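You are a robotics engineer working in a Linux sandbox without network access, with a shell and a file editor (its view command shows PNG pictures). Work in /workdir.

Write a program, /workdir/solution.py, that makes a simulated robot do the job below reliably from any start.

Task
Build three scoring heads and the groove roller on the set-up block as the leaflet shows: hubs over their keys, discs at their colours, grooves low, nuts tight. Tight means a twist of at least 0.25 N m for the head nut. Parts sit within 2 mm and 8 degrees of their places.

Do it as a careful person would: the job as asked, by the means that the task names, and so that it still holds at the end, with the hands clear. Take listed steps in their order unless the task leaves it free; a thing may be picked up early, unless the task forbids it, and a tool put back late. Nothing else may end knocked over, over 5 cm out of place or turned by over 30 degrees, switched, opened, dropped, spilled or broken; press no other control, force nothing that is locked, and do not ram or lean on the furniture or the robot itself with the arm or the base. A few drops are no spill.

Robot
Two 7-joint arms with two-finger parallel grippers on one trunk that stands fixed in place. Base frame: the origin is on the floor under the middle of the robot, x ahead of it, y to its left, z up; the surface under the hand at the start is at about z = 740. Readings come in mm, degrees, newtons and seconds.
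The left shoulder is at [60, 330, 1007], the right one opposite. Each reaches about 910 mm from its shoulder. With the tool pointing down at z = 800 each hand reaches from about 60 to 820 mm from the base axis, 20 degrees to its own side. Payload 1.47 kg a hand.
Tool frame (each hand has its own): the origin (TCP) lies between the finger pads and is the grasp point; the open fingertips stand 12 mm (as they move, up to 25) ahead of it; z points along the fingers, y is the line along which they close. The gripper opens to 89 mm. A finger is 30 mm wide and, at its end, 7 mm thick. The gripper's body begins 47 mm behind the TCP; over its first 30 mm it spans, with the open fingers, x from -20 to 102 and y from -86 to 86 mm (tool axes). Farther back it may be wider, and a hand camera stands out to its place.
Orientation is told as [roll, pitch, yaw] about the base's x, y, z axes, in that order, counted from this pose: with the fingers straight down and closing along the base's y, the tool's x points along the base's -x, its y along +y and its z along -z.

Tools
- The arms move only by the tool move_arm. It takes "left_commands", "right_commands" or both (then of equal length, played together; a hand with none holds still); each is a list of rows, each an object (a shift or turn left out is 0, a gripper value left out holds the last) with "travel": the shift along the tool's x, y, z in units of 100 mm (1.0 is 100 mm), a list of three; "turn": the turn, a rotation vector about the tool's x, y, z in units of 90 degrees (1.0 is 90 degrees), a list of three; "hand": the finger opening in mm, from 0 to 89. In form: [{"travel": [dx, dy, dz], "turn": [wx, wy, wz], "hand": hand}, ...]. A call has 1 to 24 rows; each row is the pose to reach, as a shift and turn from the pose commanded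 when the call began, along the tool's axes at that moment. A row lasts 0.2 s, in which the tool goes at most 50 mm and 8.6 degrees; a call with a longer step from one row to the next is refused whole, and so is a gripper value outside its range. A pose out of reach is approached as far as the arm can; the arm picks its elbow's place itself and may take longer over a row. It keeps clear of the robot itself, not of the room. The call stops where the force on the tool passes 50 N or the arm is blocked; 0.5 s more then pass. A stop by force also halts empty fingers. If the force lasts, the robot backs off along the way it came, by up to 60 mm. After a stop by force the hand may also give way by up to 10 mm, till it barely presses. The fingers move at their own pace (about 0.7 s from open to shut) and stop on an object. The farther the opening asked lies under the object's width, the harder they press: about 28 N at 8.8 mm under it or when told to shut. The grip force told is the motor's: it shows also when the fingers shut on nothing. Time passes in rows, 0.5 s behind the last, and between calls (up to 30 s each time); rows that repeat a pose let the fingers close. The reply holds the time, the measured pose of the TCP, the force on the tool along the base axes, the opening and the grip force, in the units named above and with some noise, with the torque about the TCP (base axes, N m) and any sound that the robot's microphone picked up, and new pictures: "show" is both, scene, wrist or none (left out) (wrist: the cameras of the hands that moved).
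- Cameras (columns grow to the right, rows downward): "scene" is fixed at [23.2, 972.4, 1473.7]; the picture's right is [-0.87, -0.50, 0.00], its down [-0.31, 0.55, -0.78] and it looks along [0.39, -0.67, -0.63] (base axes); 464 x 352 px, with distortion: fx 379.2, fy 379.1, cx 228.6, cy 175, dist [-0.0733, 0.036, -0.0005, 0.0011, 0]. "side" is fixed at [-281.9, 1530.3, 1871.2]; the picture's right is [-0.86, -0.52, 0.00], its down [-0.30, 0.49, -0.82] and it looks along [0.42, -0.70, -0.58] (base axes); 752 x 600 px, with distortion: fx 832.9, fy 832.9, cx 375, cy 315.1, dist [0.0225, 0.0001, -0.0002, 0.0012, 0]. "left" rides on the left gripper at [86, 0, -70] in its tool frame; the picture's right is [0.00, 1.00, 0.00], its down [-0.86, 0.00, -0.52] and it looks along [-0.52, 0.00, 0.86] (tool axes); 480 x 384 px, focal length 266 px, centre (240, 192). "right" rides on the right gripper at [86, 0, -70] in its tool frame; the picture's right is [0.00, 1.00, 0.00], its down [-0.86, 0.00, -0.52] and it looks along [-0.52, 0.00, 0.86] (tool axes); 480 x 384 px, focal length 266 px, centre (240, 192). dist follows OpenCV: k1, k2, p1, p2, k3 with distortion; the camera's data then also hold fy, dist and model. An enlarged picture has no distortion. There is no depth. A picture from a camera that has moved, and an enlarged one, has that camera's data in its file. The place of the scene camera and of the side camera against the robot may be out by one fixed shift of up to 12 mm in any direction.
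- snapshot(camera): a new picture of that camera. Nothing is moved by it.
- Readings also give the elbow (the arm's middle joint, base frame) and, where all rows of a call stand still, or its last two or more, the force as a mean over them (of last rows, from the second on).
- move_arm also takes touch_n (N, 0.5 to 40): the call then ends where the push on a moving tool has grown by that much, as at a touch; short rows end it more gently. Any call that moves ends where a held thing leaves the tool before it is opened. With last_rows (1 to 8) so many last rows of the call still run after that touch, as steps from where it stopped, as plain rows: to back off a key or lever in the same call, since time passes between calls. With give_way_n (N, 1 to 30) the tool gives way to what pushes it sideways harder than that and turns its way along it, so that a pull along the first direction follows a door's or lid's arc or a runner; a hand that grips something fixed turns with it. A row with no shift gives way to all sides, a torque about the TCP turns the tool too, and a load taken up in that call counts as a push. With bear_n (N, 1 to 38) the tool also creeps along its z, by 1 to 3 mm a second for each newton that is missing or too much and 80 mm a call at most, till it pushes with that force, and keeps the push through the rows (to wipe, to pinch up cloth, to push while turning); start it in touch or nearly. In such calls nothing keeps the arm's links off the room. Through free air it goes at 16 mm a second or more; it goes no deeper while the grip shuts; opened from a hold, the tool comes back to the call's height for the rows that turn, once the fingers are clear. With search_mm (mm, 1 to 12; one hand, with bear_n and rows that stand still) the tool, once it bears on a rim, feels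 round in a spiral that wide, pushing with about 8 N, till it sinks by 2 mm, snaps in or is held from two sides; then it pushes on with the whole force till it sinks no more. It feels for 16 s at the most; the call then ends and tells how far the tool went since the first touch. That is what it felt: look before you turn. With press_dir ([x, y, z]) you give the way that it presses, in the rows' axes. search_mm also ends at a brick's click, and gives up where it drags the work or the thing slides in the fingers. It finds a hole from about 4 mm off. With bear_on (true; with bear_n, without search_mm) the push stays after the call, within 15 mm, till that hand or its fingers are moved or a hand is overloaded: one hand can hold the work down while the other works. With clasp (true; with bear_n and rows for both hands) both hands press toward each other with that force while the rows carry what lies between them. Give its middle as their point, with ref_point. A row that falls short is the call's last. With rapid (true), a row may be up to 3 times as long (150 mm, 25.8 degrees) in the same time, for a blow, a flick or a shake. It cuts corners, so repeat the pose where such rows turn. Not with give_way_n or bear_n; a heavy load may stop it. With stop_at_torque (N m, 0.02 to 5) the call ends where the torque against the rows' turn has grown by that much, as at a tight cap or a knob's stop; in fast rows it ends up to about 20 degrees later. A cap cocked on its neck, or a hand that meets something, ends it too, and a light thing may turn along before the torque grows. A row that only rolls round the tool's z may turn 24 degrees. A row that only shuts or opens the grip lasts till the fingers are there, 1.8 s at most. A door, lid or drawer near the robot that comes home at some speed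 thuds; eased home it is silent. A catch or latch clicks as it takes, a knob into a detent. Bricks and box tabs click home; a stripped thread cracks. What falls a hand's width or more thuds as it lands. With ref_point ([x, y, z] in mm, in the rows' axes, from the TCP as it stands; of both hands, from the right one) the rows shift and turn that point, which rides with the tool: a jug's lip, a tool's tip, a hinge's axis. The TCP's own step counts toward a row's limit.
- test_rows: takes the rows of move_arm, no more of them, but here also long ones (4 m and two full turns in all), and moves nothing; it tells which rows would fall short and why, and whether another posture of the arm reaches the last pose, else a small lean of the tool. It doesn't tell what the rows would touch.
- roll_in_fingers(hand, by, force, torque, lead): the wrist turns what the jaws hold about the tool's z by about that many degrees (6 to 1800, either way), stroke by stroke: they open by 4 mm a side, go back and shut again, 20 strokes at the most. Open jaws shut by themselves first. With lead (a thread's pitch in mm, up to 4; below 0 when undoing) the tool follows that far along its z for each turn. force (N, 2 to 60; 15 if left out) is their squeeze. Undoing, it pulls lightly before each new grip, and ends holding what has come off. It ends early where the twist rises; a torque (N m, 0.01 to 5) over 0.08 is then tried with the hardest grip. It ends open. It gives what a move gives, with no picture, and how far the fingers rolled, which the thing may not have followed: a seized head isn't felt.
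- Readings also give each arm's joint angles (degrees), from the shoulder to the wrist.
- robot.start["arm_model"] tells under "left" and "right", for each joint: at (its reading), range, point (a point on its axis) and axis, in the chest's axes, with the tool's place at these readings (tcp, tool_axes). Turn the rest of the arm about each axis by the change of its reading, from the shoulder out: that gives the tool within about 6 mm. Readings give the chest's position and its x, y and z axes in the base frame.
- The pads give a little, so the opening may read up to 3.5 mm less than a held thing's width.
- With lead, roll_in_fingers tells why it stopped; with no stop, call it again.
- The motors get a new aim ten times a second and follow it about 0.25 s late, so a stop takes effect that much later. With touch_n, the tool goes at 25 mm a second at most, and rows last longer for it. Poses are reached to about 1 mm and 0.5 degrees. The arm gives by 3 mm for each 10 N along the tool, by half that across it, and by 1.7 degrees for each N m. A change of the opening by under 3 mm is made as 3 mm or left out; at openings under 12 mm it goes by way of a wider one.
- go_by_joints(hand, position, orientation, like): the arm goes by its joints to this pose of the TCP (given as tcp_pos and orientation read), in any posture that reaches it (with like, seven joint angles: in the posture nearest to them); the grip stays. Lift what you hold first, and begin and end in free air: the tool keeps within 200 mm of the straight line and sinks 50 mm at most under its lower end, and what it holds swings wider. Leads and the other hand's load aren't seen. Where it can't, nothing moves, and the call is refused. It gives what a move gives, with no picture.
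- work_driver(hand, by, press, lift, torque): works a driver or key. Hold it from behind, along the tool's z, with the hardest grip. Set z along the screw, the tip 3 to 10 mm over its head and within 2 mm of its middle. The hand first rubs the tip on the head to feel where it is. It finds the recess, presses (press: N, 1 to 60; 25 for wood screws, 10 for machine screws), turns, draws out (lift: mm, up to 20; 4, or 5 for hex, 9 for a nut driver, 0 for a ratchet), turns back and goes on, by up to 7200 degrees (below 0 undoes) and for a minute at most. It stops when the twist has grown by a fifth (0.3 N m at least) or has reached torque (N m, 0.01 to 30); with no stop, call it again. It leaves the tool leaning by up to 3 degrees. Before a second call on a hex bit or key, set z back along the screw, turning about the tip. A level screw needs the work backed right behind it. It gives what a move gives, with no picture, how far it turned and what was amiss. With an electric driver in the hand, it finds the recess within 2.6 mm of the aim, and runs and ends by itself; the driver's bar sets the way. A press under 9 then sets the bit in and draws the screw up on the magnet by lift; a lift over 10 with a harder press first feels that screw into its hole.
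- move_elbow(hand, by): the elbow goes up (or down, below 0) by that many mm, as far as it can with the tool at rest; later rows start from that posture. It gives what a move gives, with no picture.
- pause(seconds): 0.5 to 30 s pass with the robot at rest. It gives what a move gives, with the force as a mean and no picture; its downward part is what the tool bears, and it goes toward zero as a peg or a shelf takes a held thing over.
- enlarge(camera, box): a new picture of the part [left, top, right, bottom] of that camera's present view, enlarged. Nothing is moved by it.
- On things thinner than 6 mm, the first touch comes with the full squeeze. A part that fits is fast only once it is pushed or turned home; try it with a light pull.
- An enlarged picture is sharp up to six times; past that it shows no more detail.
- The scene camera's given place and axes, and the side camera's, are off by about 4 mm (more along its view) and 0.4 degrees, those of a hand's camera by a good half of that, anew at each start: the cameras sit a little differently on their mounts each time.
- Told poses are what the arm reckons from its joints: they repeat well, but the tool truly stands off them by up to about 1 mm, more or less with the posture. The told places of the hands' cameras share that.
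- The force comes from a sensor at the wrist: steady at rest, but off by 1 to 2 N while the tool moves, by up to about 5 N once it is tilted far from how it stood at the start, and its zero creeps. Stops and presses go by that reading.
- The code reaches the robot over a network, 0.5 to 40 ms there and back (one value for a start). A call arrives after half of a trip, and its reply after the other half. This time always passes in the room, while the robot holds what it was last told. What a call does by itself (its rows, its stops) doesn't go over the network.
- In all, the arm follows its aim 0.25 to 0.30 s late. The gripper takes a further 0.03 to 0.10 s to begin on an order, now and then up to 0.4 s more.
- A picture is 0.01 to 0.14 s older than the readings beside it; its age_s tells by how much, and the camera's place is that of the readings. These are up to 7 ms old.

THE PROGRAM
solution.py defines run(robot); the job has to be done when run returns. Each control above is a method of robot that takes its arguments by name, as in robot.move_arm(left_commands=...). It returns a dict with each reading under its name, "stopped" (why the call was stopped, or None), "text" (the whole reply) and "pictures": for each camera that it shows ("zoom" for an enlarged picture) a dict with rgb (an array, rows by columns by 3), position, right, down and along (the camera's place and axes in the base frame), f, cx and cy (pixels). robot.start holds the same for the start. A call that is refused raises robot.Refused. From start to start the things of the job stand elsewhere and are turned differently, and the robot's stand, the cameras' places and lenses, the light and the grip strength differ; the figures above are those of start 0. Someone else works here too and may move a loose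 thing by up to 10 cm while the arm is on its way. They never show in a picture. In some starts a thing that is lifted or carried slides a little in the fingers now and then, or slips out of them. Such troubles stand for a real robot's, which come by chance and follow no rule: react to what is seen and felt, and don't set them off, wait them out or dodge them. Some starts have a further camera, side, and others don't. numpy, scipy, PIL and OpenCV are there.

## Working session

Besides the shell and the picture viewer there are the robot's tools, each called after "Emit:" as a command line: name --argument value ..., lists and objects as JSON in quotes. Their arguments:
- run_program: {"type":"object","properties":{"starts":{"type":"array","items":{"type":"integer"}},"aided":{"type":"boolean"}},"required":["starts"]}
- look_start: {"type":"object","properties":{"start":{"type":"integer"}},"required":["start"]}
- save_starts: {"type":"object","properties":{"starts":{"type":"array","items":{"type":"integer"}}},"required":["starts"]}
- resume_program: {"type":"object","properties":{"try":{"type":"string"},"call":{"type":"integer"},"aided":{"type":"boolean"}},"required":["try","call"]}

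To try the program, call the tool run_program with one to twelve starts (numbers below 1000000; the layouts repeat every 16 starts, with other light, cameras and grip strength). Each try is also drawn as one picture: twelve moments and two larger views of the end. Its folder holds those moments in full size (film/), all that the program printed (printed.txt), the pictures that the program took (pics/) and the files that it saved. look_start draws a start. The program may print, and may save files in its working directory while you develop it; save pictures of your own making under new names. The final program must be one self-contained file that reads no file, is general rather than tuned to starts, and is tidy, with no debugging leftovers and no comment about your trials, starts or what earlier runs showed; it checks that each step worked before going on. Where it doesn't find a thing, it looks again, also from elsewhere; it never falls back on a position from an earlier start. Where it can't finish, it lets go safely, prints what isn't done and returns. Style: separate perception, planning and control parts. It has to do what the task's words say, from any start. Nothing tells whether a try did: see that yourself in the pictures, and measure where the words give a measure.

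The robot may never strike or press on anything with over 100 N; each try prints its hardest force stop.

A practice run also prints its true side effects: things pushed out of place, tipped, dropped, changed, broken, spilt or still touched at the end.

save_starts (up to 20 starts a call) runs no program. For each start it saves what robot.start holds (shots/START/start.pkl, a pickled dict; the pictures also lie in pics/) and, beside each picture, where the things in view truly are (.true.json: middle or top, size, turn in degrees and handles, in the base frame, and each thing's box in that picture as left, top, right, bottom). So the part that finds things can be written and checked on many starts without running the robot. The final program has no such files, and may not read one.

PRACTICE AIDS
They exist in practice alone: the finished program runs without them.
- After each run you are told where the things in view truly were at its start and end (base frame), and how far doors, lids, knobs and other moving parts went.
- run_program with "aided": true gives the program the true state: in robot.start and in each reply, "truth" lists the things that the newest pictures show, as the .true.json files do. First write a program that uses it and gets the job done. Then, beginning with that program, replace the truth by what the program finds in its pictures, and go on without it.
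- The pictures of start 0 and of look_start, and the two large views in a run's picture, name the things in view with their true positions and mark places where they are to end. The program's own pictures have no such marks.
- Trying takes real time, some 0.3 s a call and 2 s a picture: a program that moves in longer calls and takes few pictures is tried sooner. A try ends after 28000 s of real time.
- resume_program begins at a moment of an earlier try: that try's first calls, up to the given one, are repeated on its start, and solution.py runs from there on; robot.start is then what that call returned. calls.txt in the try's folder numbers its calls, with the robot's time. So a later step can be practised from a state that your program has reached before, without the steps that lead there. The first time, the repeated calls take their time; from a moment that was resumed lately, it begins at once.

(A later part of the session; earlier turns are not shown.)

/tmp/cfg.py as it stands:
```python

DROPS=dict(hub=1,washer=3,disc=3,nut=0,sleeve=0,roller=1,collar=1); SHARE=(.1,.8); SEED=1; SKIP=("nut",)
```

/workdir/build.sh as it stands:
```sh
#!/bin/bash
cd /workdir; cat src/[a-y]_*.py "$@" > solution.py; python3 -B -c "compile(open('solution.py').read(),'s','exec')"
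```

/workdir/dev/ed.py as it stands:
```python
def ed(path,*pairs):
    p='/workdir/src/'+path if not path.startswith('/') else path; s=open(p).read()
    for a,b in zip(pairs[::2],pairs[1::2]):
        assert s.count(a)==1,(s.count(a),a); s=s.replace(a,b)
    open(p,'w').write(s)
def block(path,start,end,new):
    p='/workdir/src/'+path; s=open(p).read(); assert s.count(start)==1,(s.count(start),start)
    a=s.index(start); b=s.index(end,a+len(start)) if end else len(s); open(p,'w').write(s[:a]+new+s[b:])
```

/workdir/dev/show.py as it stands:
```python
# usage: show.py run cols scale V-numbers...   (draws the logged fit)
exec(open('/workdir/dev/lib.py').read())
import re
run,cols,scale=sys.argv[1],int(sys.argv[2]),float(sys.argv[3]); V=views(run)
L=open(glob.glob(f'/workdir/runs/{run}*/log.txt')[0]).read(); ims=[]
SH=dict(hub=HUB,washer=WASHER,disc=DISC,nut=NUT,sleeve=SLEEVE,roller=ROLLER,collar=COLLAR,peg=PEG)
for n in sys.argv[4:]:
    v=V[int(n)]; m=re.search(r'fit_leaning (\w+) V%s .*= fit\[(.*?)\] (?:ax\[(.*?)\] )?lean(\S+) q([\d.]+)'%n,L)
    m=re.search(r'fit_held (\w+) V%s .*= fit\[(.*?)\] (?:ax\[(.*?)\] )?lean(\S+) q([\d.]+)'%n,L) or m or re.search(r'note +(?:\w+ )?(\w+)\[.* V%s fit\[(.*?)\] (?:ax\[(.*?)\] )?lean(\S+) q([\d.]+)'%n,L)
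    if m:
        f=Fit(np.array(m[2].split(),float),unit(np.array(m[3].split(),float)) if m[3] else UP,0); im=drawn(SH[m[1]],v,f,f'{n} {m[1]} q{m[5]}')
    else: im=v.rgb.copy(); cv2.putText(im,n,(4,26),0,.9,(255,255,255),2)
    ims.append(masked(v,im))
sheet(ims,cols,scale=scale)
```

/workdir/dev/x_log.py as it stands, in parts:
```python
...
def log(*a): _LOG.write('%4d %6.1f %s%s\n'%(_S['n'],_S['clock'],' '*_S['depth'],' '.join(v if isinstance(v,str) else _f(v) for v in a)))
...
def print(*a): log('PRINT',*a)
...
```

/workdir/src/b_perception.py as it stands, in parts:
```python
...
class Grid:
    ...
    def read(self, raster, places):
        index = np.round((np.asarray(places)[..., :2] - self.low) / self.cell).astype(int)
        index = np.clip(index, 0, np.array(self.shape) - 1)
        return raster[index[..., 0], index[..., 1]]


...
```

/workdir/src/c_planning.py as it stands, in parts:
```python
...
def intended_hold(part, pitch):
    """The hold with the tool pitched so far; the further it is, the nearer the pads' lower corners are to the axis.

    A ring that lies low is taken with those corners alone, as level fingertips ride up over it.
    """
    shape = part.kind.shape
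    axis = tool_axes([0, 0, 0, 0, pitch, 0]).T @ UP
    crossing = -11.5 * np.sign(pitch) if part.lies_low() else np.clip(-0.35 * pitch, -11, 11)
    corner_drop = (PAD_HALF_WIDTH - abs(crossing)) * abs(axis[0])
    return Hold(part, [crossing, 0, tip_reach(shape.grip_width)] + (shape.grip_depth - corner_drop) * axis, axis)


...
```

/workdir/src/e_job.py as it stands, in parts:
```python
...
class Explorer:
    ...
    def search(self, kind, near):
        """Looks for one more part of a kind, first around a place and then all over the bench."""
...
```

```bash
cd /workdir; python3 dev/sum.py 022 | cut -c1-150 | head -90
```

```text
== 022_start0  688 1029.6  fits 15
    82 99.4 DROP hub row 18/44 [402.7 199.5 774.6]
    86 103.2 found hub V47 fit[388.4 192.8 767.1] ax[0.003 -0.001 1.000] lean0.2 q0.62 = None 
    165 237.6 DROP washer row 7/17 [524.0 366.2 794.8]
    170 241.8 found washer V72 fit[518.9 391.6 754.1] ax[0.016 -0.304 0.952] lean17.8 q0.88 = None 
    205 288.7 DROP washer row 8/35 [422.3 344.4 765.1]
    209 292.6 found washer V84 fit[420.9 365.7 744.2] ax[0.006 -0.002 1.000] lean0.3 q0.99 = None 
    219 309.3 PRINT Washer for the red peg: the fingers met something beside the washer
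    255 361.4 DROP washer row 27/57 [435.1 276.0 752.1]
    259 365.0 found washer V100 fit[434.4 305.6 744.1] ax[0.004 -0.000 1.000] lean0.2 q0.99 = None 
    290 408.3 DROP disc row 4/31 [563.4 511.4 777.0]
    294 411.9 found yellow disc V112 fit[585.3 523.2 757.5] ax[-0.141 -0.124 0.982] lean10.9 q0.98 = None 
    315 441.6 PRINT Yellow disc for the yellow peg: the yellow disc is not where it should be
    319 444.8 found yellow disc V120 fit[546.3 314.8 778.7] ax[-0.241 -0.065 0.968] lean14.5 q0.90 = None 
    321 450.7 >press_home left yellow disc[546.3 314.8 778.7]ax[-0.241 -0.065 0.968] yellow-peg
    338 479.9 DROP disc row 17/31 [617.1 271.5 768.2]
    342 483.3 found red disc V128 fit[625.6 299.9 755.8] ax[-0.007 -0.007 1.000] lean0.6 q0.96 = None 
    354  501.3 SLIP left red disc from 618.9 445.4 781.4 at 635.5 301.2 779.3 dt 27.0
    355 502.3 PRINT Red disc for the red peg: the red disc is not in the left hand
    359 506.0 found red disc V135 fit[626.0 302.3 755.8] ax[-0.006 -0.005 1.000] lean0.5 q0.94 = None 
    373 526.3 PRINT Red disc for the red peg: the red disc is not in the left hand
    377 529.8 found red disc V142 fit[626.0 302.8 755.9] ax[-0.006 -0.005 1.000] lean0.5 q0.96 = None 
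    389 547.9 PRINT Red disc for the red peg: the red disc is not in the left hand
    393 551.6 found red disc V149 fit[624.9 307.2 755.8] ax[-0.005 -0.006 1.000] lean0.5 q0.95 = None 
    405 569.4 PRINT Red disc for the red peg: the red disc is not in the left hand
    409 572.9 found red disc V156 fit[625.1 309.4 755.6] ax[-0.006 -0.006 1.000] lean0.5 q0.95 = None 
    422 592.2 PRINT Red disc for the red peg: the red disc is not in the left hand
    426 595.7 found red disc V163 fit[625.8 310.0 755.7] ax[-0.005 -0.006 1.000] lean0.4 q0.95 = None 
    459 644.7 DROP disc row 19/61 [627.1 436.8 777.8]
    463 648.2 found blue disc V176 fit[622.6 464.4 758.7] ax[0.044 0.206 0.978] lean12.2 q0.99 = None 
    582 834.5 DROP roller row 10/42 [661.4 -52.0 789.5]
    586 838.0 found roller V211 fit[655.2 -53.4 779.3] ax[0.001 -0.003 1.000] lean0.2 q0.73 = None 
    636 938.7 DROP collar row 7/33 [668.1 -174.6 759.7]
    641 948.8 found collar V229 fit[676.2 -202.1 753.6] ax[0.004 -0.001 1.000] lean0.2 q0.87 = None 
== 022_start5  725 1084.6  fits 15
    86 105.5 DROP hub row 31/49 [533.7 284.4 775.3]
    91 110.1 found hub V49 fit[509.3 272.7 767.5] ax[-0.006 -0.002 1.000] lean0.4 q0.67 = None 
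    178 254.7 DROP washer row 6/14 [646.6 303.4 796.0]
    182 258.0 found washer V76 fit[644.0 340.3 757.3] ax[0.016 -0.395 0.918] lean23.3 q0.76 = None 
    214 308.7 DROP washer row 39/53 [563.1 141.2 807.0]
    218 312.0 found washer V89 fit[545.7 136.5 743.9] ax[-0.001 -0.006 1.000] lean0.3 q0.92 = None 
    251 356.6 DROP washer row 6/59 [602.2 394.9 779.1]
    255 360.0 found washer V102 fit[615.3 420.4 757.6] ax[-0.054 -0.128 0.990] lean8.0 q0.86 = None 
    293 420.1 DROP disc row 21/29 [647.9 303.6 795.8]
    298 423.4 found yellow disc V116 fit[648.8 333.1 759.2] ax[-0.004 -0.085 0.996] lean4.9 q0.93 = None 
    335 474.6 DROP disc row 14/29 [725.6 227.8 766.3]
    339 478.4 found red disc V129 fit[730.4 256.3 754.6] ax[0.027 0.017 0.999] lean1.8 q0.75 = None 
    374 533.1 DROP disc row 45/60 [702.4 157.5 818.0]
    378 536.2 found blue disc V142 fit[713.1 214.1 755.8] ax[-0.007 -0.006 1.000] lean0.5 q0.80 = None 
    390 553.3 PRINT Blue disc for the blue peg: the blue disc is not in the left hand
    394 557.0 found blue disc V149 fit[712.8 214.4 754.7] ax[0.030 0.013 0.999] lean1.9 q0.76 = None 
    406  575.0 SLIP left blue disc from 721.0 215.1 782.1 at 720.8 215.2 783.2 dt 21.7
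    406 575.0 PRINT Blue disc for the blue peg: the blue disc is not in the left hand
    410 578.7 found blue disc V156 fit[713.6 210.6 754.9] ax[0.031 0.008 0.999] lean1.9 q0.77 = None 
    423 597.0 PRINT Blue disc for the blue peg: the blue disc is not in the left hand
    427 600.6 found blue disc V163 fit[713.7 210.5 754.9] ax[0.031 0.011 0.999] lean1.9 q0.76 = None 
    440 618.8 PRINT Blue disc for the blue peg: the blue disc is not in the left hand
    444 622.5 found blue disc V170 fit[714.7 208.3 754.6] ax[0.031 0.011 0.999] lean1.9 q0.77 = None 
    457 641.1 PRINT Blue disc for the blue peg: the blue disc is not in the left hand
    461 644.8 found blue disc V177 fit[714.0 211.8 754.8] ax[0.030 0.013 0.999] lean1.9 q0.75 = None 
    474 663.4 PRINT Blue disc for the blue peg: the blue disc is not in the left hand
    478 667.2 found blue disc V184 fit[713.7 210.5 754.6] ax[0.029 0.013 0.999] lean1.8 q0.76 = None 
    491 685.3 PRINT Blue disc for the blue peg: the blue disc is not in the left hand
    495 689.0 found blue disc V191 fit[714.3 209.7 754.9] ax[0.030 0.010 1.000] lean1.8 q0.76 = None 
    508 707.1 PRINT Blue disc for the blue peg: the blue disc is not in the left hand
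    512 710.8 found blue disc V198 fit[715.1 206.9 754.7] ax[0.031 0.009 0.999] lean1.9 q0.77 = None 
    525 728.8 PRINT Blue disc for the blue peg: the blue disc is not in the left hand
    526 730.2 PRINT IMPASSE the blue disc could not be fitted
    598  839.0 hold#1 sleeve V225 moved [2.6, -0.3, -2.1] lean 0.4 q 0.63
    634 907.8 DROP roller row 18/34 [640.6 5.4 814.2]
    640 918.5 found roller V238 fit[671.3 -20.5 781.5] ax[0.085 0.015 0.996] lean5.0 q0.73 = None 
    674 991.7 DROP collar row 5/37 [674.3 -300.2 762.4]
    679 1002.0 found collar V249 fit[685.0 -300.2 754.1] ax[0.008 -0.001 1.000] lean0.5 q0.92 = None 
```

```bash
cd /workdir; awk '$1>=378 && $1<=407' runs/022_start5/log.txt | sed 's/  */ /g' | grep -v "look_for\|>search\|>recover" | cut -c1-250; python3 dev/show.py 022_start5 3 0.8 142 143 144 145 146 147
```

```text
 378 536.2 note blue disc[713.1 214.1 755.8] V142 fit[713.1 214.1 755.8] ax[-0.007 -0.006 1.000] lean0.5 q0.80 = None 
 380 541.7 fit_leaning disc V143 [712.4 213.5 757.1] [0.000 0.000 1.000] 6 = fit[712.6 213.8 756.4] lean0.0 q0.77 
 380 541.7 plan_carry blue disc[712.4 213.5 757.1] ([648.2 75.9 770.3]) (0, -8, -15, 8) blue-peg = carry c1.3 blue disc[712.4 213.5 757.1] hold[10.8 0.0 14.0] ax[-0.139 0.000 -0.990] yaw10 -> [648.2 75.9 770.3] yaw2 
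 380 541.7 >pick left carry c1.3 blue disc[712.4 213.5 757.1] hold[10.8 0.0 14.0] ax[-0.139 0.000 -0.990] yaw10 -> [648.2 75.9 770.3] yaw2
 382 544.7 check_others left (sleeve[539.2 206.1 806.7]) = () 
 384 547.7 fit_leaning disc V145 [712.4 213.5 757.1] [0.000 0.000 1.000] 12 = fit[712.5 213.7 756.8] lean0.0 q0.86 
 384 547.7 note blue disc[712.4 213.5 757.1] V145 fit[712.5 213.7 756.8] lean0.0 q0.86 = None 
 385 547.7 check_others left (sleeve[539.2 206.1 806.7]) = (sleeve[539.2 206.1 806.7]) 
 386 549.0 settle left [720.9 215.1 790.3 0.0 -8.0 9.9] = None miss[0.039 0.191 0.160 0.100 0.000 -0.089]
 387 550.7 lower left 15.66 3 4 = 0.16 pose[721.2 215.2 775.0 0.1 -8.0 9.7] F[-0.6 -0.2 -1.2] M0.03 open80.4
 388 550.7 fit_leaning disc V147 [712.2 213.6 757.1] [0.000 0.000 1.000] 4 = fit[712.0 213.5 757.1] lean0.0 q0.87 
 388 550.7 note blue disc[712.2 213.6 757.1] V147 fit[712.0 213.5 757.1] lean0.0 q0.87 = None 
 389 552.4 set_opening left 59 = None pose[722.8 215.7 780.0 -0.1 -8.8 9.9] F[-0.2 0.0 4.8] M0.02 open58.8
 390 553.3 lower left -8 4 20 = -5.90 pose[721.0 215.1 782.1 0.0 -8.5 9.9] F[-0.700 -0.200 -0.800] M0.03 open58.8
 390 553.3 !pick Setback('the blue disc is not in the left hand')
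 390 553.3 PRINT Blue disc for the blue peg: the blue disc is not in the left hand
 394 557.0 note blue disc[712.8 214.4 754.7] V149 fit[712.8 214.4 754.7] ax[0.030 0.013 0.999] lean1.9 q0.76 = None 
 396 563.0 fit_leaning disc V150 [711.7 214.0 757.1] [0.000 0.000 1.000] 6 = fit[712.5 213.8 756.5] lean0.0 q0.78 
 396 563.0 plan_carry blue disc[711.7 214.0 757.1] ([648.2 75.9 770.3]) (0, -8, -15, 8) blue-peg = carry c1.1 blue disc[711.7 214.0 757.1] hold[10.8 0.0 14.0] ax[-0.139 0.000 -0.990] yaw10 -> [648.2 75.9 770.3] yaw2 
 396 563.0 >pick left carry c1.1 blue disc[711.7 214.0 757.1] hold[10.8 0.0 14.0] ax[-0.139 0.000 -0.990] yaw10 -> [648.2 75.9 770.3] yaw2
 398 566.0 check_others left (sleeve[539.2 206.1 806.7]) = () 
 400 569.0 fit_leaning disc V152 [711.7 214.0 757.1] [0.000 0.000 1.000] 12 = fit[713.1 213.9 756.4] ax[-0.009 -0.004 1.000] lean0.6 q0.89 
 400 569.0 note blue disc[711.7 214.0 757.1] V152 fit[713.1 213.9 756.4] ax[-0.009 -0.004 1.000] lean0.6 q0.89 = None 
 401 569.0 check_others left (sleeve[539.2 206.1 806.7]) = (sleeve[539.2 206.1 806.7]) 
 402 570.3 settle left [721.1 215.3 790.3 0.0 -8.0 9.9] = None miss[-0.246 0.214 0.360 -0.100 0.100 -0.217]
 403 572.0 lower left 15.86 3 4 = -0.04 pose[720.9 215.4 774.8 -0.1 -7.9 9.7] F[-1.1 0.3 -0.9] M0.02 open80.8
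 404 572.0 fit_leaning disc V154 [712.5 213.8 757.1] [0.000 0.000 1.000] 4 = fit[712.9 214.0 756.6] ax[-0.010 -0.004 1.000] lean0.6 q0.93 
 404 572.0 note blue disc[712.5 213.8 757.1] V154 fit[712.9 214.0 756.6] ax[-0.010 -0.004 1.000] lean0.6 q0.93 = None 
 405 574.0 set_opening left 59 = None pose[722.8 214.6 779.7 -0.3 -8.1 9.6] F[-1.1 0.3 4.9] M0.01 open58.8
 406 575.0 SLIP [720.8 215.2 783.2] [337.1 -563.8 960.4]
 406 575.0 ~move_arm stopped in row 2 (left hand): the held thing left the tool; the commanded pose is now the measured one
 406 575.0 lower left -8 4 20 = -4.50 pose[720.8 215.2 783.2 -0.2 -7.9 9.7] F[-0.800 0.100 -0.800] M0.02 open58.5
 406 575.0 !pick Setback('the blue disc is not in the left hand')
 406 575.0 PRINT Blue disc for the blue peg: the blue disc is not in the left hand
```

View /tmp/a.png

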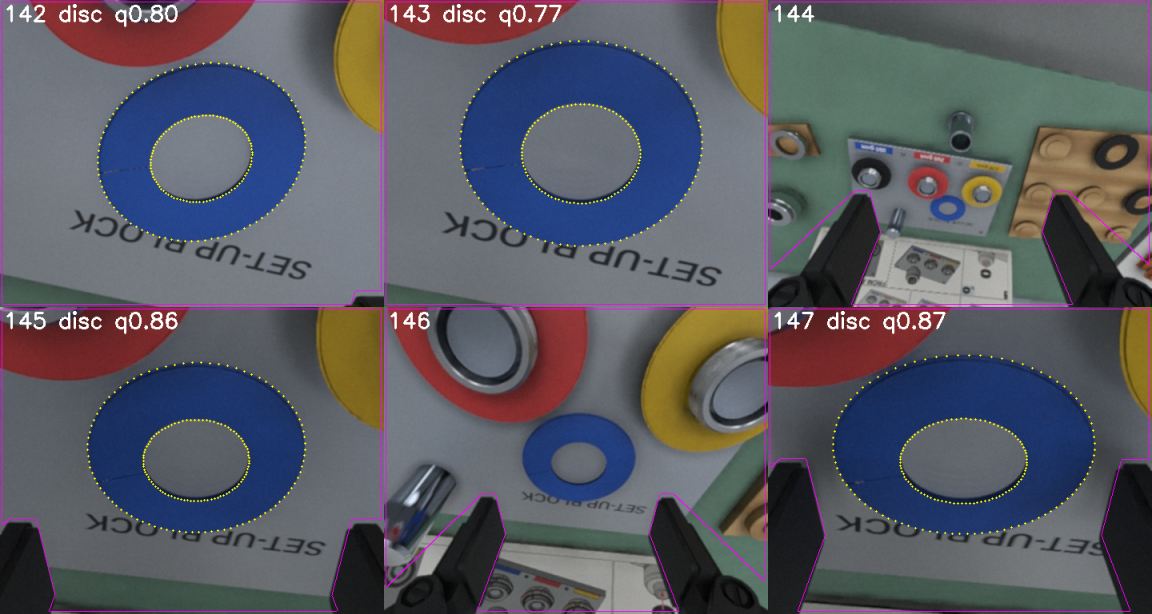

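```bash
cd /workdir; cat dev/exp.py; echo ----; cat runs/019_start0/printed.txt | cut -c1-220 | head -40; echo ----; cat runs/020_start0/printed.txt | cut -c1-220| head -40; grep -h "EXP\|PRINT" runs/019_start0/log.txt runs/020_start0/log.txt | cut -c1-220 | head -60; head -3 runs/020_start0/calls.txt | cut -c1-200
```

```text
CAL=dict(left=([3.13,1.16,-.08],[.16,-.21,.05]),right=([0,0,0],[0,0,0]))
def tip(w): return np.interp(w,[15,32,42,51,65,69,75,89],[25.5,24.9,24.1,22.8,19.9,19.0,17.3,12.2])
def see(A,kind,P,half,**kw):
    p=Pic(zoom(A,P,half)); t,w=CAL[A.side]; p.c=p.c+p.A@t; p.A=p.A@Rot.from_rotvec(w,degrees=True).as_matrix()
    a,ax,q=fit(kind,p,P,**kw); print('  see',kind,a.round(2),np.degrees(ax[:2]).round(1),round(q,2)); return a,ax
def mv(A,p,yaw,pitch=0,**kw):
    cur=getattr(A,'yaw',0); p0=A.p.copy(); n=int(abs(yaw-cur)//90)+1
    for i in range(1,n+1): r=A.go(p0+(np.array(p)-p0)*i/n,[0,pitch,cur+(yaw-cur)*i/n],**kw)
    A.yaw=yaw; return r
def pos(A): return np.array(A.last[A.side+'_tcp_pos'])
def pick(A,kind,top,yaw,width,tipz,half):
    top=np.array(top,float)
    mv(A,[top[0],top[1],max(850,top[2]+50)],yaw,hand=min(89,width+16),hold=2)
    a,_=see(A,kind,top,half)
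    A.go([a[0],a[1],tipz+tip(width)+8],step=25)
    A.go([a[0],a[1],tipz+tip(width)],step=5,touch_n=5); A.show('down')
    A.go(A.p,hand=width-10,hold=3); A.show('closed')
    b,ax=see(A,kind,a,half,span=3,free='xyzab'); off=b-pos(A)
    A.go(A.p+[0,0,10],step=5); A.go([A.p[0],A.p[1],860],step=30,hold=2); A.show('lifted')
    b,ax=see(A,kind,pos(A)+off,half,span=3,free='xyzab'); print('off',off.round(2),(b-pos(A)).round(2))
    return A.R.T@(b-pos(A))
def put(A,kind,off,T,h,yaw,depth,half,width,err=(0,0,0),touch=8):
    # T: top of the post
    T=np.array(T)+err
    mv(A,[T[0],T[1],860],yaw)
    A.go(T+[0,0,h+6]-A.R@off,hold=2,step=25)
    b,ax=see(A,kind,pos(A)+A.R@off,half,span=3,free='xyzab'); off=A.R.T@(b-pos(A))
    g=T+[0,0,h]-A.R@off
    A.go(g+[0,0,2],step=2,hold=2); A.show('above'); print('   err',(pos(A)-g).round(2))
    for d in depth:
        r=A.go(g-[0,0,d],step=1.5,touch_n=touch,hold=0); A.show('d%.1f'%d); print('   err',(pos(A)-g).round(2))
        if r['stopped']: break
    see(A,kind,pos(A)+A.R@off,half,span=3,free='xyzab')
    return g,off
def release(A,width):
    A.go(A.p,hand=min(89,width+12),hold=3); A.go([A.p[0],A.p[1],850],step=20,hold=2)
----
----
1 3.8 s move_arm
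2 5.8 s move_arm
3 5.8 s snapshot
```

```bash
cd /workdir; for r in 021_start0 021_start5 022_start0 022_start5; do echo $r; python3 - $r <<'E'
import re,sys
L=open(f'/workdir/runs/{sys.argv[1]}/log.txt').read().split('\n')
for i,l in enumerate(L):
    if '>pick' in l and re.search(r'(disc|washer)\[',l) and re.search(r'hold\[-?1[01]',l):
        m=re.search(r'(disc|washer)\[(.*?)\](ax\[.*?\])? hold\[(.*?)\] ax\[(.*?)\] yaw(\S+)',l)
        low=None
        for k in L[i+1:i+25]:
            if ' lower ' in k and ' 3 4 ' in k: low=re.search(r'pose\[(.*?)\] F\[(.*?)\]',k)
            if '!pick' in k: break
            if 'set_opening' in k:
                s=re.search(r'pose\[(.*?)\] F\[(.*?)\].*open(\S+)',k)
                print(l[:5],m[1],m[2],m[3] or '','| z',low[1].split()[2],'p',low[1].split()[3:5],'F',low[2].split()[2],'-> z',s[1].split()[2],'F',s[2].split()[2],'open',s[3]); break
E
done
```

```text
021_start0
 172  washer 519.7 393.2 754.1 ax[-0.007 -0.310 0.951] | z 764.2 p ['0.2', '-9.9'] F 0.100 -> z 765.1 F 0.200 open 64.4
 386  disc 533.9 449.7 759.1 ax[0.163 0.118 0.980] | z 771.9 p ['-0.4', '3.4'] F 0.700 -> z 772.2 F 1.3 open 68.2
 422  disc 624.0 420.5 755.5 ax[0.078 -0.396 0.915] | z 766.3 p ['0.8', '-15.8'] F 0.600 -> z 766.7 F 1.3 open 68.6
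 463  disc 626.4 307.4 756.3  | z 774.2 p ['0.3', '-8.3'] F 0.600 -> z 775.7 F 3.3 open 68.2
021_start5
 186  washer 644.5 331.5 760.7 ax[0.002 -0.086 0.996] | z 776.5 p ['0.0', '-13.0'] F -1.000 -> z 776.6 F -0.600 open 64.4
 225  washer 535.4 133.1 744.0  | z 761.8 p ['-0.3', '7.8'] F 0.400 -> z 762.9 F 3.0 open 64.4
 263  washer 607.5 416.5 752.8  | z 770.0 p ['0.0', '7.9'] F 0.000 -> z 771.5 F 2.5 open 64.4
 303  disc 653.5 336.0 759.5 ax[0.019 -0.084 0.996] | z 775.6 p ['0.2', '-12.8'] F -1.2 -> z 776.2 F -1.000 open 68.3
 339  disc 727.3 256.0 757.1  | z 774.4 p ['0.2', '-8.3'] F -1.5 -> z 776.2 F 1.3 open 68.0
 380  disc 704.4 194.0 757.1  | z 774.8 p ['0.1', '-8.1'] F -0.900 -> z 776.1 F 1.9 open 68.0
 398  disc 707.0 187.1 757.1  | z 774.4 p ['0.1', '-8.0'] F -1.000 -> z 776.0 F 0.800 open 68.3
 416  disc 705.9 194.6 757.1  | z 774.8 p ['0.0', '-8.0'] F -0.900 -> z 776.0 F 1.5 open 68.3
 435  disc 707.6 189.3 757.1  | z 774.9 p ['0.0', '-7.9'] F -1.1 -> z 779.7 F 4.5 open 58.8
 452  disc 711.3 187.4 757.1  | z 774.2 p ['0.1', '-8.2'] F -1.3 -> z 780.0 F -0.400 open 58.5
 469  disc 715.5 185.9 757.1  | z 774.7 p ['0.1', '-7.9'] F -1.3 -> z 776.3 F 2.7 open 68.3
022_start0
 173  washer 518.9 391.6 754.1 ax[0.016 -0.304 0.952] | z 765.3 p ['-1.0', '-9.2'] F 0.100 -> z 765.3 F 0.000 open 64.0
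 220  washer 421.3 366.0 743.5  | z 761.3 p ['-0.2', '-8.1'] F 0.600 -> z 762.2 F 1.8 open 64.4
 261  washer 434.7 305.8 743.5  | z 761.1 p ['0.1', '8.0'] F 0.800 -> z 762.2 F 3.1 open 64.4
 296  disc 585.3 523.2 757.5 ax[-0.141 -0.124 0.982] | z 773.5 p ['0.2', '-19.0'] F 0.600 -> z 773.8 F 0.500 open 67.9
 344  disc 625.3 299.7 756.6  | z 773.8 p ['0.0', '-8.3'] F 0.900 -> z 779.3 F 2.0 open 59.3
 361  disc 625.6 302.2 756.6  | z 774.2 p ['0.1', '-8.3'] F 0.500 -> z 779.1 F 6.5 open 59.7
 379  disc 625.7 302.7 756.6  | z 774.7 p ['0.0', '-8.1'] F 0.400 -> z 779.1 F 6.5 open 59.7
 395  disc 624.6 307.0 756.6  | z 773.4 p ['0.0', '-8.2'] F 0.200 -> z 779.3 F 7.2 open 59.3
 411  disc 624.7 309.2 756.6  | z 774.0 p ['0.1', '-8.0'] F 0.500 -> z 779.2 F 6.3 open 59.7
 428  disc 625.5 309.8 756.6  | z 774.2 p ['0.2', '-7.8'] F 0.300 -> z 775.2 F 3.4 open 68.2
 465  disc 622.6 464.4 758.7 ax[0.044 0.206 0.978] | z 771.5 p ['0.3', '4.0'] F 0.500 -> z 771.6 F 1.2 open 68.6
022_start5
 184  washer 644.0 340.3 757.3 ax[0.016 -0.395 0.918] | z 767.0 p ['0.3', '-15.2'] F -0.700 -> z 767.4 F -0.200 open 64.4
 220  washer 545.6 136.5 744.0  | z 761.6 p ['-0.2', '8.5'] F 0.500 -> z 762.8 F 3.4 open 63.9
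 257  washer 615.3 420.4 757.6 ax[-0.054 -0.128 0.990] | z 773.4 p ['0.8', '-16.1'] F -1.3 -> z 773.7 F -1.1 open 63.9
 300  disc 648.8 333.1 759.2 ax[-0.004 -0.085 0.996] | z 776.9 p ['0.7', '-12.6'] F -1.1 -> z 777.1 F -0.800 open 68.9
 341  disc 729.2 255.5 757.1  | z 774.8 p ['0.1', '-7.8'] F -1.000 -> z 776.2 F 2.3 open 68.0
 380  disc 712.4 213.5 757.1  | z 775.0 p ['0.1', '-8.0'] F -1.2 -> z 780.0 F 4.8 open 58.8
 396  disc 711.7 214.0 757.1  | z 774.8 p ['-0.1', '-7.9'] F -0.9 -> z 779.7 F 4.9 open 58.8
 412  disc 712.6 210.3 757.1  | z 775.3 p ['0.2', '-8.0'] F -0.700 -> z 779.9 F 4.2 open 58.8
 429  disc 712.7 210.2 757.1  | z 775.0 p ['-0.3', '-8.1'] F -0.600 -> z 780.0 F 4.3 open 58.8
 446  disc 713.6 208.0 757.1  | z 774.8 p ['-0.2', '-7.9'] F -0.6 -> z 779.8 F 4.0 open 58.8
 463  disc 713.0 211.4 757.1  | z 774.1 p ['0.1', '-8.3'] F -0.700 -> z 779.9 F 5.2 open 58.8
 480  disc 712.6 210.1 757.1  | z 775.5 p ['0.1', '-8.2'] F -1.1 -> z 779.9 F 4.6 open 58.8
 497  disc 713.3 209.4 757.1  | z 775.1 p ['-0.2', '-8.1'] F -0.800 -> z 779.9 F 4.2 open 58.8
 514  disc 714.0 206.6 757.1  | z 774.6 p ['0.2', '-8.3'] F -1.1 -> z 780.0 F 4.9 open 58.8
```

```bash
cd /workdir; sed -n '/development harness\|experiment/,$p' runs/020_start0/solution.py | tail -60; tail -45 runs/020_start0/solution.py | cut -c1-220; echo; tail -50 runs/020_start0/log.txt | sed 's/  */ /g' | grep -v "fit_leaning\|note\|settle\|lower\|set_open" | cut -c1-200 | head -40; grep -c . runs/019_start0/log.txt runs/020_start0/log.txt
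```

```text
        fingers = placed(self.pose, finger_corners(self.opening).reshape(-1, 3)).reshape(2, -1, 3)
        return View(picture, self.mount * calibrated, fingers)

    def look(self):
        return self.view(self.robot.snapshot(camera=self.side)["pictures"][self.side])

    def look_at(self, place, radius, calibrated=True):
        """An enlarged picture of the surroundings of a place."""
        sight = (place - self.pose[:3]) @ tool_axes(self.pose) - CAMERA_PLACE
        right, down, depth = CAMERA_AXES @ sight
        picture = self.robot.start["pictures"][self.side]
        size = np.array(picture["rgb"].shape[1::-1])
        half = size / size[1] * np.clip(picture["f"] * radius / depth, size[1] / 12, size[1] / 2)
        middle = np.clip(size / 2 + picture["f"] * np.array([right, down]) / depth, half, size - half)
        box = [int(round(edge)) for edge in (*(middle - half), *(middle + half))]
        return self.view(self.robot.enlarge(camera=self.side, box=box)["pictures"]["zoom"], calibrated)




import pickle
def run(robot):
    out=open('log.txt','w',buffering=1)
    if 'arm_model' not in robot.start: out.write('no arm model\n')
    class R: pass
    r=R(); r.start=dict(pickle.load(open('/workdir/shots/0/start.pkl','rb'))); r.move_arm=robot.move_arm
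    h=Hand(r,'left'); h.reply=robot.start; base=h.pose.copy()
    def st(t): out.write('  %s z%.1f tip%.1f open%.1f Fz%.1f grip%.0f %s\n'%(t,h.pose[2],h.pose[2]-tip_reach(h.opening),h.opening,h.reading('ft_force')[2],h.reading('grasp_force'),(h.reply['stopped'] or '')[:50]))
    def where():
        T=robot.snapshot(camera='left')['truth']; return np.array([t for t in T if t['name']=='red head disc'][0]['centre'])
    for bear,close,pitch,cr,yaw in ((10,66,12,12,0),(10,66,-12,12,0),(10,59,12,12,0),(10,66,6,12,0),(10,66,20,13,0),(5,66,12,12,0),(0,66,12,12,0),(10,66,12,14,-30),(10,66,12,9,-30),(10,66,0,12,0),(10,66,-20,13,0),(10,66,
        h.move(raised(h.pose,40),opening=77); c=where(); out.write(f'bear {bear} close {close} pitch {pitch} cr {cr} yaw {yaw} at {c}\n')
        sg=1 if pitch>=0 else -1; ang=np.array([0,pitch,base[5]+yaw])
        def P(xy): return pose_with([-cr*sg,0,tip_reach(69)],np.r_[xy,754.0+(14.5-cr)*abs(np.sin(np.radians(pitch)))],ang)
        p=P(c[:2]); h.move([raised(p,40),raised(p,6)]); h.settle(p)
        if bear:
            h.play(np.tile(h.pose,(6,1)),bear_n=bear)
            h.play(np.tile(h.pose,(5,1)),close,bear_n=bear)
        else: h.set_opening(close)
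        st('shut'); h.play(between(h.pose,raised(p,14),3))
        if h.opening>67:
            h.play(np.array([p+[x,y,14,0,0,0] for x,y in ((0,-12),(12,-12),(12,0),(0,0),(0,0))])); st('shaken'); out.write('  disc z %s\n'%where()[2])
            h.set_opening(59); st('squeezed')
            q=P([622,285]); h.move(raised(q,8)); h.lower(12,1.5,3)
        h.set_opening(77)

 squeezed z789.8 tip770.6 open67.9 Fz0.6 grip27 
bear 10 close 66 pitch 6 cr 12 yaw 0 at [622. 284. 755.]
 shut z774.9 tip755.7 open67.9 Fz10.7 grip15 
 shaken z788.9 tip769.7 open67.9 Fz0.4 grip16 
 disc z 769.0
 squeezed z789.1 tip769.9 open67.9 Fz0.6 grip27 
bear 10 close 66 pitch 20 cr 13 yaw 0 at [620. 284. 755.]
 shut z777.6 tip758.4 open67.9 Fz9.5 grip19 
 shaken z790.6 tip771.4 open67.9 Fz0.6 grip17 
 disc z 768.0
 squeezed z790.5 tip771.3 open67.9 Fz0.6 grip27 
bear 5 close 66 pitch 12 cr 12 yaw 0 at [622. 284. 755.]
 shut z776.2 tip757.0 open67.9 Fz5.8 grip16 
 shaken z789.0 tip769.8 open67.9 Fz0.4 grip17 
 disc z 768.0
 squeezed z789.0 tip769.8 open67.9 Fz0.5 grip27 
bear 0 close 66 pitch 12 cr 12 yaw 0 at [621. 284. 755.]
 shut z776.5 tip757.3 open67.9 Fz3.7 grip17 
 shaken z789.4 tip770.2 open67.9 Fz0.7 grip17 
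 disc z 768.0
 squeezed z789.1 tip769.9 open67.9 Fz0.3 grip27 
bear 10 close 66 pitch 12 cr 14 yaw -30 at [622. 285. 755.]
 shut z775.9 tip756.7 open67.9 Fz10.3 grip17 
 shaken z789.1 tip769.9 open67.9 Fz0.6 grip16 
 disc z 768.0
 squeezed z789.2 tip770.0 open67.9 Fz0.6 grip27 
bear 10 close 66 pitch 12 cr 9 yaw -30 at [621. 285. 755.]
 shut z776.2 tip756.8 open67.1 Fz9.1 grip15 
bear 10 close 66 pitch 0 cr 12 yaw 0 at [616. 286. 755.]
 shut z773.2 tip754.0 open67.9 Fz9.7 grip4 
bear 10 close 66 pitch -20 cr 13 yaw 0 at [615. 288. 755.]
 shut z777.4 tip758.2 open67.9 Fz10.3 grip16 
 shaken z791.2 tip772.0 open67.9 Fz0.4 grip15 
 disc z 769.0
 squeezed z791.2 tip772.0 open67.9 Fz0.3 grip27 
bear 10 close 66 pitch -8 cr 13 yaw -30 at [619. 283. 755.]
 shut z775.2 tip756.0 open67.9 Fz9.6 grip18 
 shaken z788.7 tip769.5 open67.9 Fz0.5 grip17 
 disc z 769.0
 squeezed z788.7 tip769.5 open67.9 Fz0.4 grip27 
runs/019_start0/log.txt:43
runs/020_start0/log.txt:64
```

```bash
cd /workdir; python3 - <<'E'
exec(open('dev/ed.py').read())
ed('c_planning.py','crossing = -11.5 * np.sign(pitch)','crossing = -13.8 * np.sign(pitch)')
E
printf '\nDROPS=dict(hub=1,washer=3,disc=3,nut=0,sleeve=0,roller=0,collar=0); SHARE=(.1,.8); SEED=1; SKIP=("nut","sleeve","roller","collar")\n' > /tmp/cfg.py; ./build.sh dev/x_log.py /tmp/cfg.py dev/x_drop.py && echo ok
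```

```text
ok
```

Emit:
run_program --starts '[0,5]' --aided true

```text
start 0: the program crashed; ended at 691 s after 479 calls; force stops 0; side effects: none; picture: runs/023_start0/film.png
truly, at the start (base frame, mm): head hub middle [403.0, 60.0, 754.0], turned -109.0 degrees; head washer middle [412.0, 629.0, 759.0], turned -87.0 degrees; yellow head disc middle [613.0, 543.0, 758.0], turned -87.0 degrees; head washer middle [418.0, 531.0, 759.0], turned -87.0 degrees; head hub middle [470.0, -59.0, 754.0], turned 20.0 degrees; head washer middle [423.0, 433.0, 759.0], turned -87.0 degrees; red head disc middle [619.0, 445.0, 758.0], turned -17.0 degrees; head washer middle [510.0, 635.0, 759.0], turned -87.0 degrees; head hub middle [428.0, -138.0, 754.0], turned 105.0 degrees; head washer middle [516.0, 537.0, 759.0], turned -87.0 degrees; blue head disc middle [608.0, 640.0, 758.0], turned 53.0 degrees; head washer middle [521.0, 439.0, 759.0], turned -87.0 degrees; bearing sleeve middle [437.0, 140.0, 773.0], turned -160.0 degrees; groove roller middle [656.0, -142.0, 760.0], turned 128.0 degrees; end collar middle [695.0, -237.0, 746.0], turned -58.0 degrees; head nut middle [563.0, 6.0, 761.0], turned -94.0 degrees
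truly, at the end (base frame, mm): head hub middle [547.0, 314.0, 768.0], turned -90.0 degrees; head washer middle [547.0, 126.0, 771.0], turned -150.0 degrees; yellow head disc middle [547.0, 313.0, 768.0], turned -96.0 degrees; head washer middle [547.0, 314.0, 771.0], turned -119.0 degrees; head hub middle [547.0, 220.0, 768.0], turned -89.0 degrees; head washer middle [547.0, 220.0, 765.0], turned -113.0 degrees; red head disc middle [547.0, 220.0, 768.0], turned -34.0 degrees; head washer middle [548.0, 220.0, 771.0], turned -133.0 degrees; head hub middle [547.0, 126.0, 768.0], turned -90.0 degrees; head washer middle [547.0, 126.0, 765.0], turned -134.0 degrees; blue head disc middle [548.0, 126.0, 768.0], turned -31.0 degrees; head washer middle [547.0, 314.0, 765.0], turned -156.0 degrees; bearing sleeve middle [437.0, 140.0, 773.0], turned -160.0 degrees; groove roller middle [656.0, -142.0, 760.0], turned 128.0 degrees; end collar middle [695.0, -237.0, 746.0], turned -58.0 degrees; head nut middle [563.0, 6.0, 761.0], turned -94.0 degrees
Traceback (most recent call last):
  File "solution.py", line 1708, in run
    try: _run(_Robot(robot))
         ~~~~^^^^^^^^^^^^^^^
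  File "solution.py", line 1640, in run
    for peg in fitter.inspect():
               ~~~~~~~~~~~~~~^^
  File "solution.py", line 1675, in w
    try: r=fn(*a,**k)
           ~~^^^^^^^^
  File "solution.py", line 1611, in inspect
    return [peg for peg in self.bench.pegs.values() if not self.sight(self.left, peg.fitted[-1], span=2)]
                                                                                 ~~~~~~~~~~^^^^
IndexError: list index out of range

start 5: the program crashed; ended at 663 s after 473 calls; force stops 0; side effects: none; picture: runs/023_start5/film.png
truly, at the start (base frame, mm): head hub middle [513.0, 6.0, 754.0], turned -31.0 degrees; head washer middle [524.0, 554.0, 759.0], turned -83.0 degrees; yellow head disc middle [730.0, 479.0, 758.0], turned -83.0 degrees; head washer middle [535.0, 456.0, 759.0], turned -83.0 degrees; head hub middle [530.0, -157.0, 754.0], turned -171.0 degrees; head washer middle [546.0, 359.0, 759.0], turned -83.0 degrees; red head disc middle [741.0, 381.0, 758.0], turned -13.0 degrees; head washer middle [621.0, 565.0, 759.0], turned -83.0 degrees; head hub middle [477.0, -244.0, 754.0], turned 146.0 degrees; head washer middle [633.0, 468.0, 759.0], turned -83.0 degrees; blue head disc middle [719.0, 576.0, 758.0], turned 57.0 degrees; head washer middle [644.0, 370.0, 759.0], turned -83.0 degrees; bearing sleeve middle [538.0, 206.0, 773.0], turned -69.0 degrees; groove roller middle [763.0, -97.0, 760.0], turned -123.0 degrees; end collar middle [721.0, -300.0, 746.0], turned -85.0 degrees; head nut middle [617.0, -52.0, 761.0], turned -78.0 degrees
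truly, at the end (base frame, mm): head hub middle [647.0, 264.0, 768.0], turned -89.0 degrees; head washer middle [647.0, 76.0, 771.0], turned -132.0 degrees; yellow head disc middle [647.0, 264.0, 768.0], turned -166.0 degrees; head washer middle [647.0, 263.0, 771.0], turned -109.0 degrees; head hub middle [647.0, 170.0, 768.0], turned -86.0 degrees; head washer middle [647.0, 170.0, 765.0], turned -125.0 degrees; red head disc middle [647.0, 170.0, 768.0], turned -28.0 degrees; head washer middle [647.0, 170.0, 771.0], turned -124.0 degrees; head hub middle [647.0, 76.0, 768.0], turned -89.0 degrees; head washer middle [647.0, 76.0, 765.0], turned 148.0 degrees; blue head disc middle [647.0, 76.0, 768.0], turned -20.0 degrees; head washer middle [647.0, 264.0, 765.0], turned -151.0 degrees; bearing sleeve middle [538.0, 206.0, 773.0], turned -69.0 degrees; groove roller middle [763.0, -97.0, 760.0], turned -123.0 degrees; end collar middle [721.0, -300.0, 746.0], turned -85.0 degrees; head nut middle [617.0, -52.0, 761.0], turned -78.0 degrees
Traceback (most recent call last):
  File "solution.py", line 1708, in run
    try: _run(_Robot(robot))
         ~~~~^^^^^^^^^^^^^^^
  File "solution.py", line 1640, in run
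    for peg in fitter.inspect():
               ~~~~~~~~~~~~~~^^
  File "solution.py", line 1675, in w
    try: r=fn(*a,**k)
           ~~^^^^^^^^
  File "solution.py", line 1611, in inspect
    return [peg for peg in self.bench.pegs.values() if not self.sight(self.left, peg.fitted[-1], span=2)]
                                                                                 ~~~~~~~~~~^^^^
IndexError: list index out of range
```

```bash
cd /workdir; python3 dev/sum.py 023 | cut -c1-130 | head -70
```

```text
== 023_start0  479  691.3  fits 12
    82 97.9 DROP hub row 17/42 [404.7 215.4 773.6]
    86 101.7 found hub V49 fit[392.6 209.5 767.0] ax[0.002 -0.001 1.000] lean0.1 q0.63 = None 
    139 196.4 PRINT Hub for the blue peg: the hub is not where it should be
    183 279.1 DROP washer row 7/17 [524.4 366.0 795.6]
    187 282.4 found washer V81 fit[519.3 395.0 754.3] ax[-0.020 -0.317 0.948] lean18.5 q0.90 = None 
    218 326.1 DROP washer row 8/35 [422.6 345.1 763.8]
    222 329.8 found washer V93 fit[421.2 365.2 743.9] ax[0.004 -0.002 1.000] lean0.3 q0.99 = None 
    255 381.0 DROP washer row 27/57 [435.3 275.9 754.0]
    259 384.6 found washer V106 fit[435.2 306.3 743.7] ax[0.001 -0.001 1.000] lean0.1 q0.99 = None 
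    290 426.6 DROP disc row 4/31 [563.7 512.4 776.3]
    294 430.0 found yellow disc V118 fit[586.4 528.0 757.8] ax[-0.169 -0.104 0.980] lean11.5 q0.98 = None 
    331 479.8 DROP disc row 17/30 [613.7 268.2 773.6]
    335 483.2 found red disc V130 fit[627.2 289.8 755.4] ax[-0.009 -0.007 1.000] lean0.7 q0.95 = None 
    370 532.1 DROP disc row 19/61 [626.4 438.1 777.2]
    374 535.5 found blue disc V143 fit[626.5 467.4 758.0] ax[0.070 0.186 0.980] lean11.5 q0.99 = None 
    396 571.0 PRINT Blue disc for the blue peg: the blue disc is not where it should be
    400 574.1 found blue disc V152 fit[547.1 126.9 778.2] ax[-0.179 0.056 0.982] lean10.8 q0.93 = None 
    402 578.8 >press_home left blue disc[547.1 126.9 778.2]ax[-0.179 0.056 0.982] blue-peg
    479 691.3 !inspect IndexError('list index out of range')
    479 691.3 Traceback (most recent call last):
   IndexError: list index out of range
== 023_start5  473  662.5  fits 12
    88 106.8 DROP hub row 30/48 [530.2 266.2 800.2]
    92 110.3 found hub V50 fit[506.1 266.7 767.4] ax[-0.004 -0.002 1.000] lean0.3 q0.71 = None 
    177 254.7 DROP washer row 6/14 [646.2 303.1 794.3]
    181 257.9 found washer V77 fit[640.5 336.3 756.2] ax[-0.024 -0.369 0.929] lean21.7 q0.78 = None 
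    214 310.1 DROP washer row 40/55 [560.3 137.1 799.3]
    218 313.4 found washer V90 fit[542.4 141.7 743.7] ax[-0.000 -0.006 1.000] lean0.3 q0.95 = None 
    253 359.9 DROP washer row 7/61 [597.8 385.2 778.4]
    257 363.3 found washer V103 fit[607.8 411.0 756.6] ax[-0.079 0.094 0.992] lean7.0 q0.84 = None 
    293 421.1 DROP disc row 21/29 [648.0 302.0 794.5]
    298 424.2 found yellow disc V117 fit[649.3 332.4 759.0] ax[-0.002 -0.085 0.996] lean4.9 q0.95 = None 
    334 472.5 DROP disc row 14/29 [725.8 228.3 766.6]
    338 476.1 found red disc V130 fit[730.0 256.9 754.6] ax[0.025 0.019 1.000] lean1.8 q0.74 = None 
    376 531.8 DROP disc row 45/60 [703.7 157.9 817.8]
    380 534.8 found blue disc V143 fit[720.9 180.9 755.5] ax[-0.008 -0.005 1.000] lean0.5 q0.78 = None 
    395  556.8 hold#1 disc V149 moved [0.6, -0.6, -2.6] lean 0.9 q 0.89
    473 662.5 !inspect IndexError('list index out of range')
    473 662.5 Traceback (most recent call last):
   IndexError: list index out of range
```

```bash
cd /workdir; awk '$1>=124 && $1<=156' runs/023_start0/log.txt | sed 's/  */ /g' | grep -v ">recover\|keyway_dir\|settle" | cut -c1-210
```

```text
 126 173.8 fit_leaning hub V62 [546.1 220.8 815.6] [-0.001 0.003 1.000] 3 = fit[545.8 221.2 815.0] ax[-0.001 0.003 1.000] lean0.2 q0.79 
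 126 173.8 fit_held hub V62 [546.1 220.8 815.6] [-0.001 0.003 1.000] = fit[545.8 221.2 815.0] ax[-0.001 0.003 1.000] lean0.2 q0.79 
 126 173.8 measure_hold left = True hold[0.3 0.5 10.2] ax[-0.002 -0.000 -1.000]
 131 183.1 lower left 28.92 1.50 5 = 1.42 pose[547.5 220.4 791.4 -0.1 -0.2 11.7] F[-0.4 0.0 1.4] M0.00 open32.8
 131 183.1 >let_go left [546.6 221.0 781.8]
 132 184.4 set_opening left 45.30 = None pose[547.6 220.3 790.4 -0.1 -0.2 11.7] F[-0.100 -0.100 -0.100] M0.00 open45.6
 134 185.8 fit_leaning hub V63 [546.6 221.0 781.8] [0.000 0.000 1.000] 4 = fit[547.0 221.0 781.2] lean0.0 q0.81 
 134 185.8 note hub[546.6 221.0 781.8] key-180 V63 fit[547.0 221.0 781.2] lean0.0 q0.81 = None 
 134 185.8 >fit hub blue-peg
 134 185.8 plan_carry hub[430.3 -136.2 767.8] key15 ([546.6 126.8 781.9]) (0, -8, -15, 8) blue-peg = carry c2.2 hub[430.3 -136.2 767.8] key15 hold[0.0 0.0 9.8] ax[0.000 0.000 -1.000] yaw198 -> [546.6 126.8 781.
 134 185.8 >pick left carry c2.2 hub[430.3 -136.2 767.8] key15 hold[0.0 0.0 9.8] ax[0.000 0.000 -1.000] yaw198 -> [546.6 126.8 781.9] yaw2
 137 193.0 check_others left (sleeve[436.5 141.2 805.8]) = () 
 139 196.4 fit_leaning hub V65 [430.3 -136.2 767.8] [0.000 0.000 1.000] 12 = fit[416.2 -122.5 767.3] lean0.0 q0.04 
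 139 196.4 !pick Setback('the hub is not where it should be')
 139 196.4 PRINT Hub for the blue peg: the hub is not where it should be
 140 197.6 >search hub [430.3 -136.2 767.8]
 142 206.2 >look_for_fallen right hub [430.3 -136.2 751.8]
 145 206.2 >look_for_parts right
 147 206.2 identify V70 [473.6 -72.2 767.8] [739.8 756.8] = (hub, fit[475.4 -71.8 765.3] lean0.0 q0.75) 
 147 206.2 note hub[475.4 -71.8 765.3] V70 fit[475.4 -71.8 765.3] lean0.0 q0.75 = None 
 147 206.2 plan_carry hub[473.6 -72.5 767.8] key15 ([546.6 126.8 781.9]) (0, -8, -15, 8) blue-peg = carry c2.1 hub[473.6 -72.5 767.8] key15 hold[0.0 0.0 9.8] ax[0.000 0.000 -1.000] yaw196 -> [546.6 126.8 781.9]
 147 206.2 >pick left carry c2.1 hub[473.6 -72.5 767.8] key15 hold[0.0 0.0 9.8] ax[0.000 0.000 -1.000] yaw196 -> [546.6 126.8 781.9] yaw2
 149 227.4 ~move_elbow left hand out of reach, approached as far as the arm can: row 1
 151 231.9 check_others left (sleeve[436.5 141.2 805.8]) = () 
 153 235.1 fit_leaning hub V72 [473.6 -72.5 767.8] [0.000 0.000 1.000] 12 = fit[472.3 -72.0 767.0] lean0.0 q0.70 
 153 235.1 note hub[473.6 -72.5 767.8] key15 V72 fit[472.3 -72.0 767.0] lean0.0 q0.70 = None 
 154 235.1 check_others left (hub[472.8 -71.9 767.8] key14) = () 
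 156 238.8 lower left 25.15 3 4 = -0.15 pose[472.5 -71.5 777.4 -0.1 -0.1 196.0] F[-0.500 -0.200 0.400] M0.01 open45.2
```

```bash
cd /workdir; ./build.sh dev/x_log.py && echo ok
```

```text
ok
```

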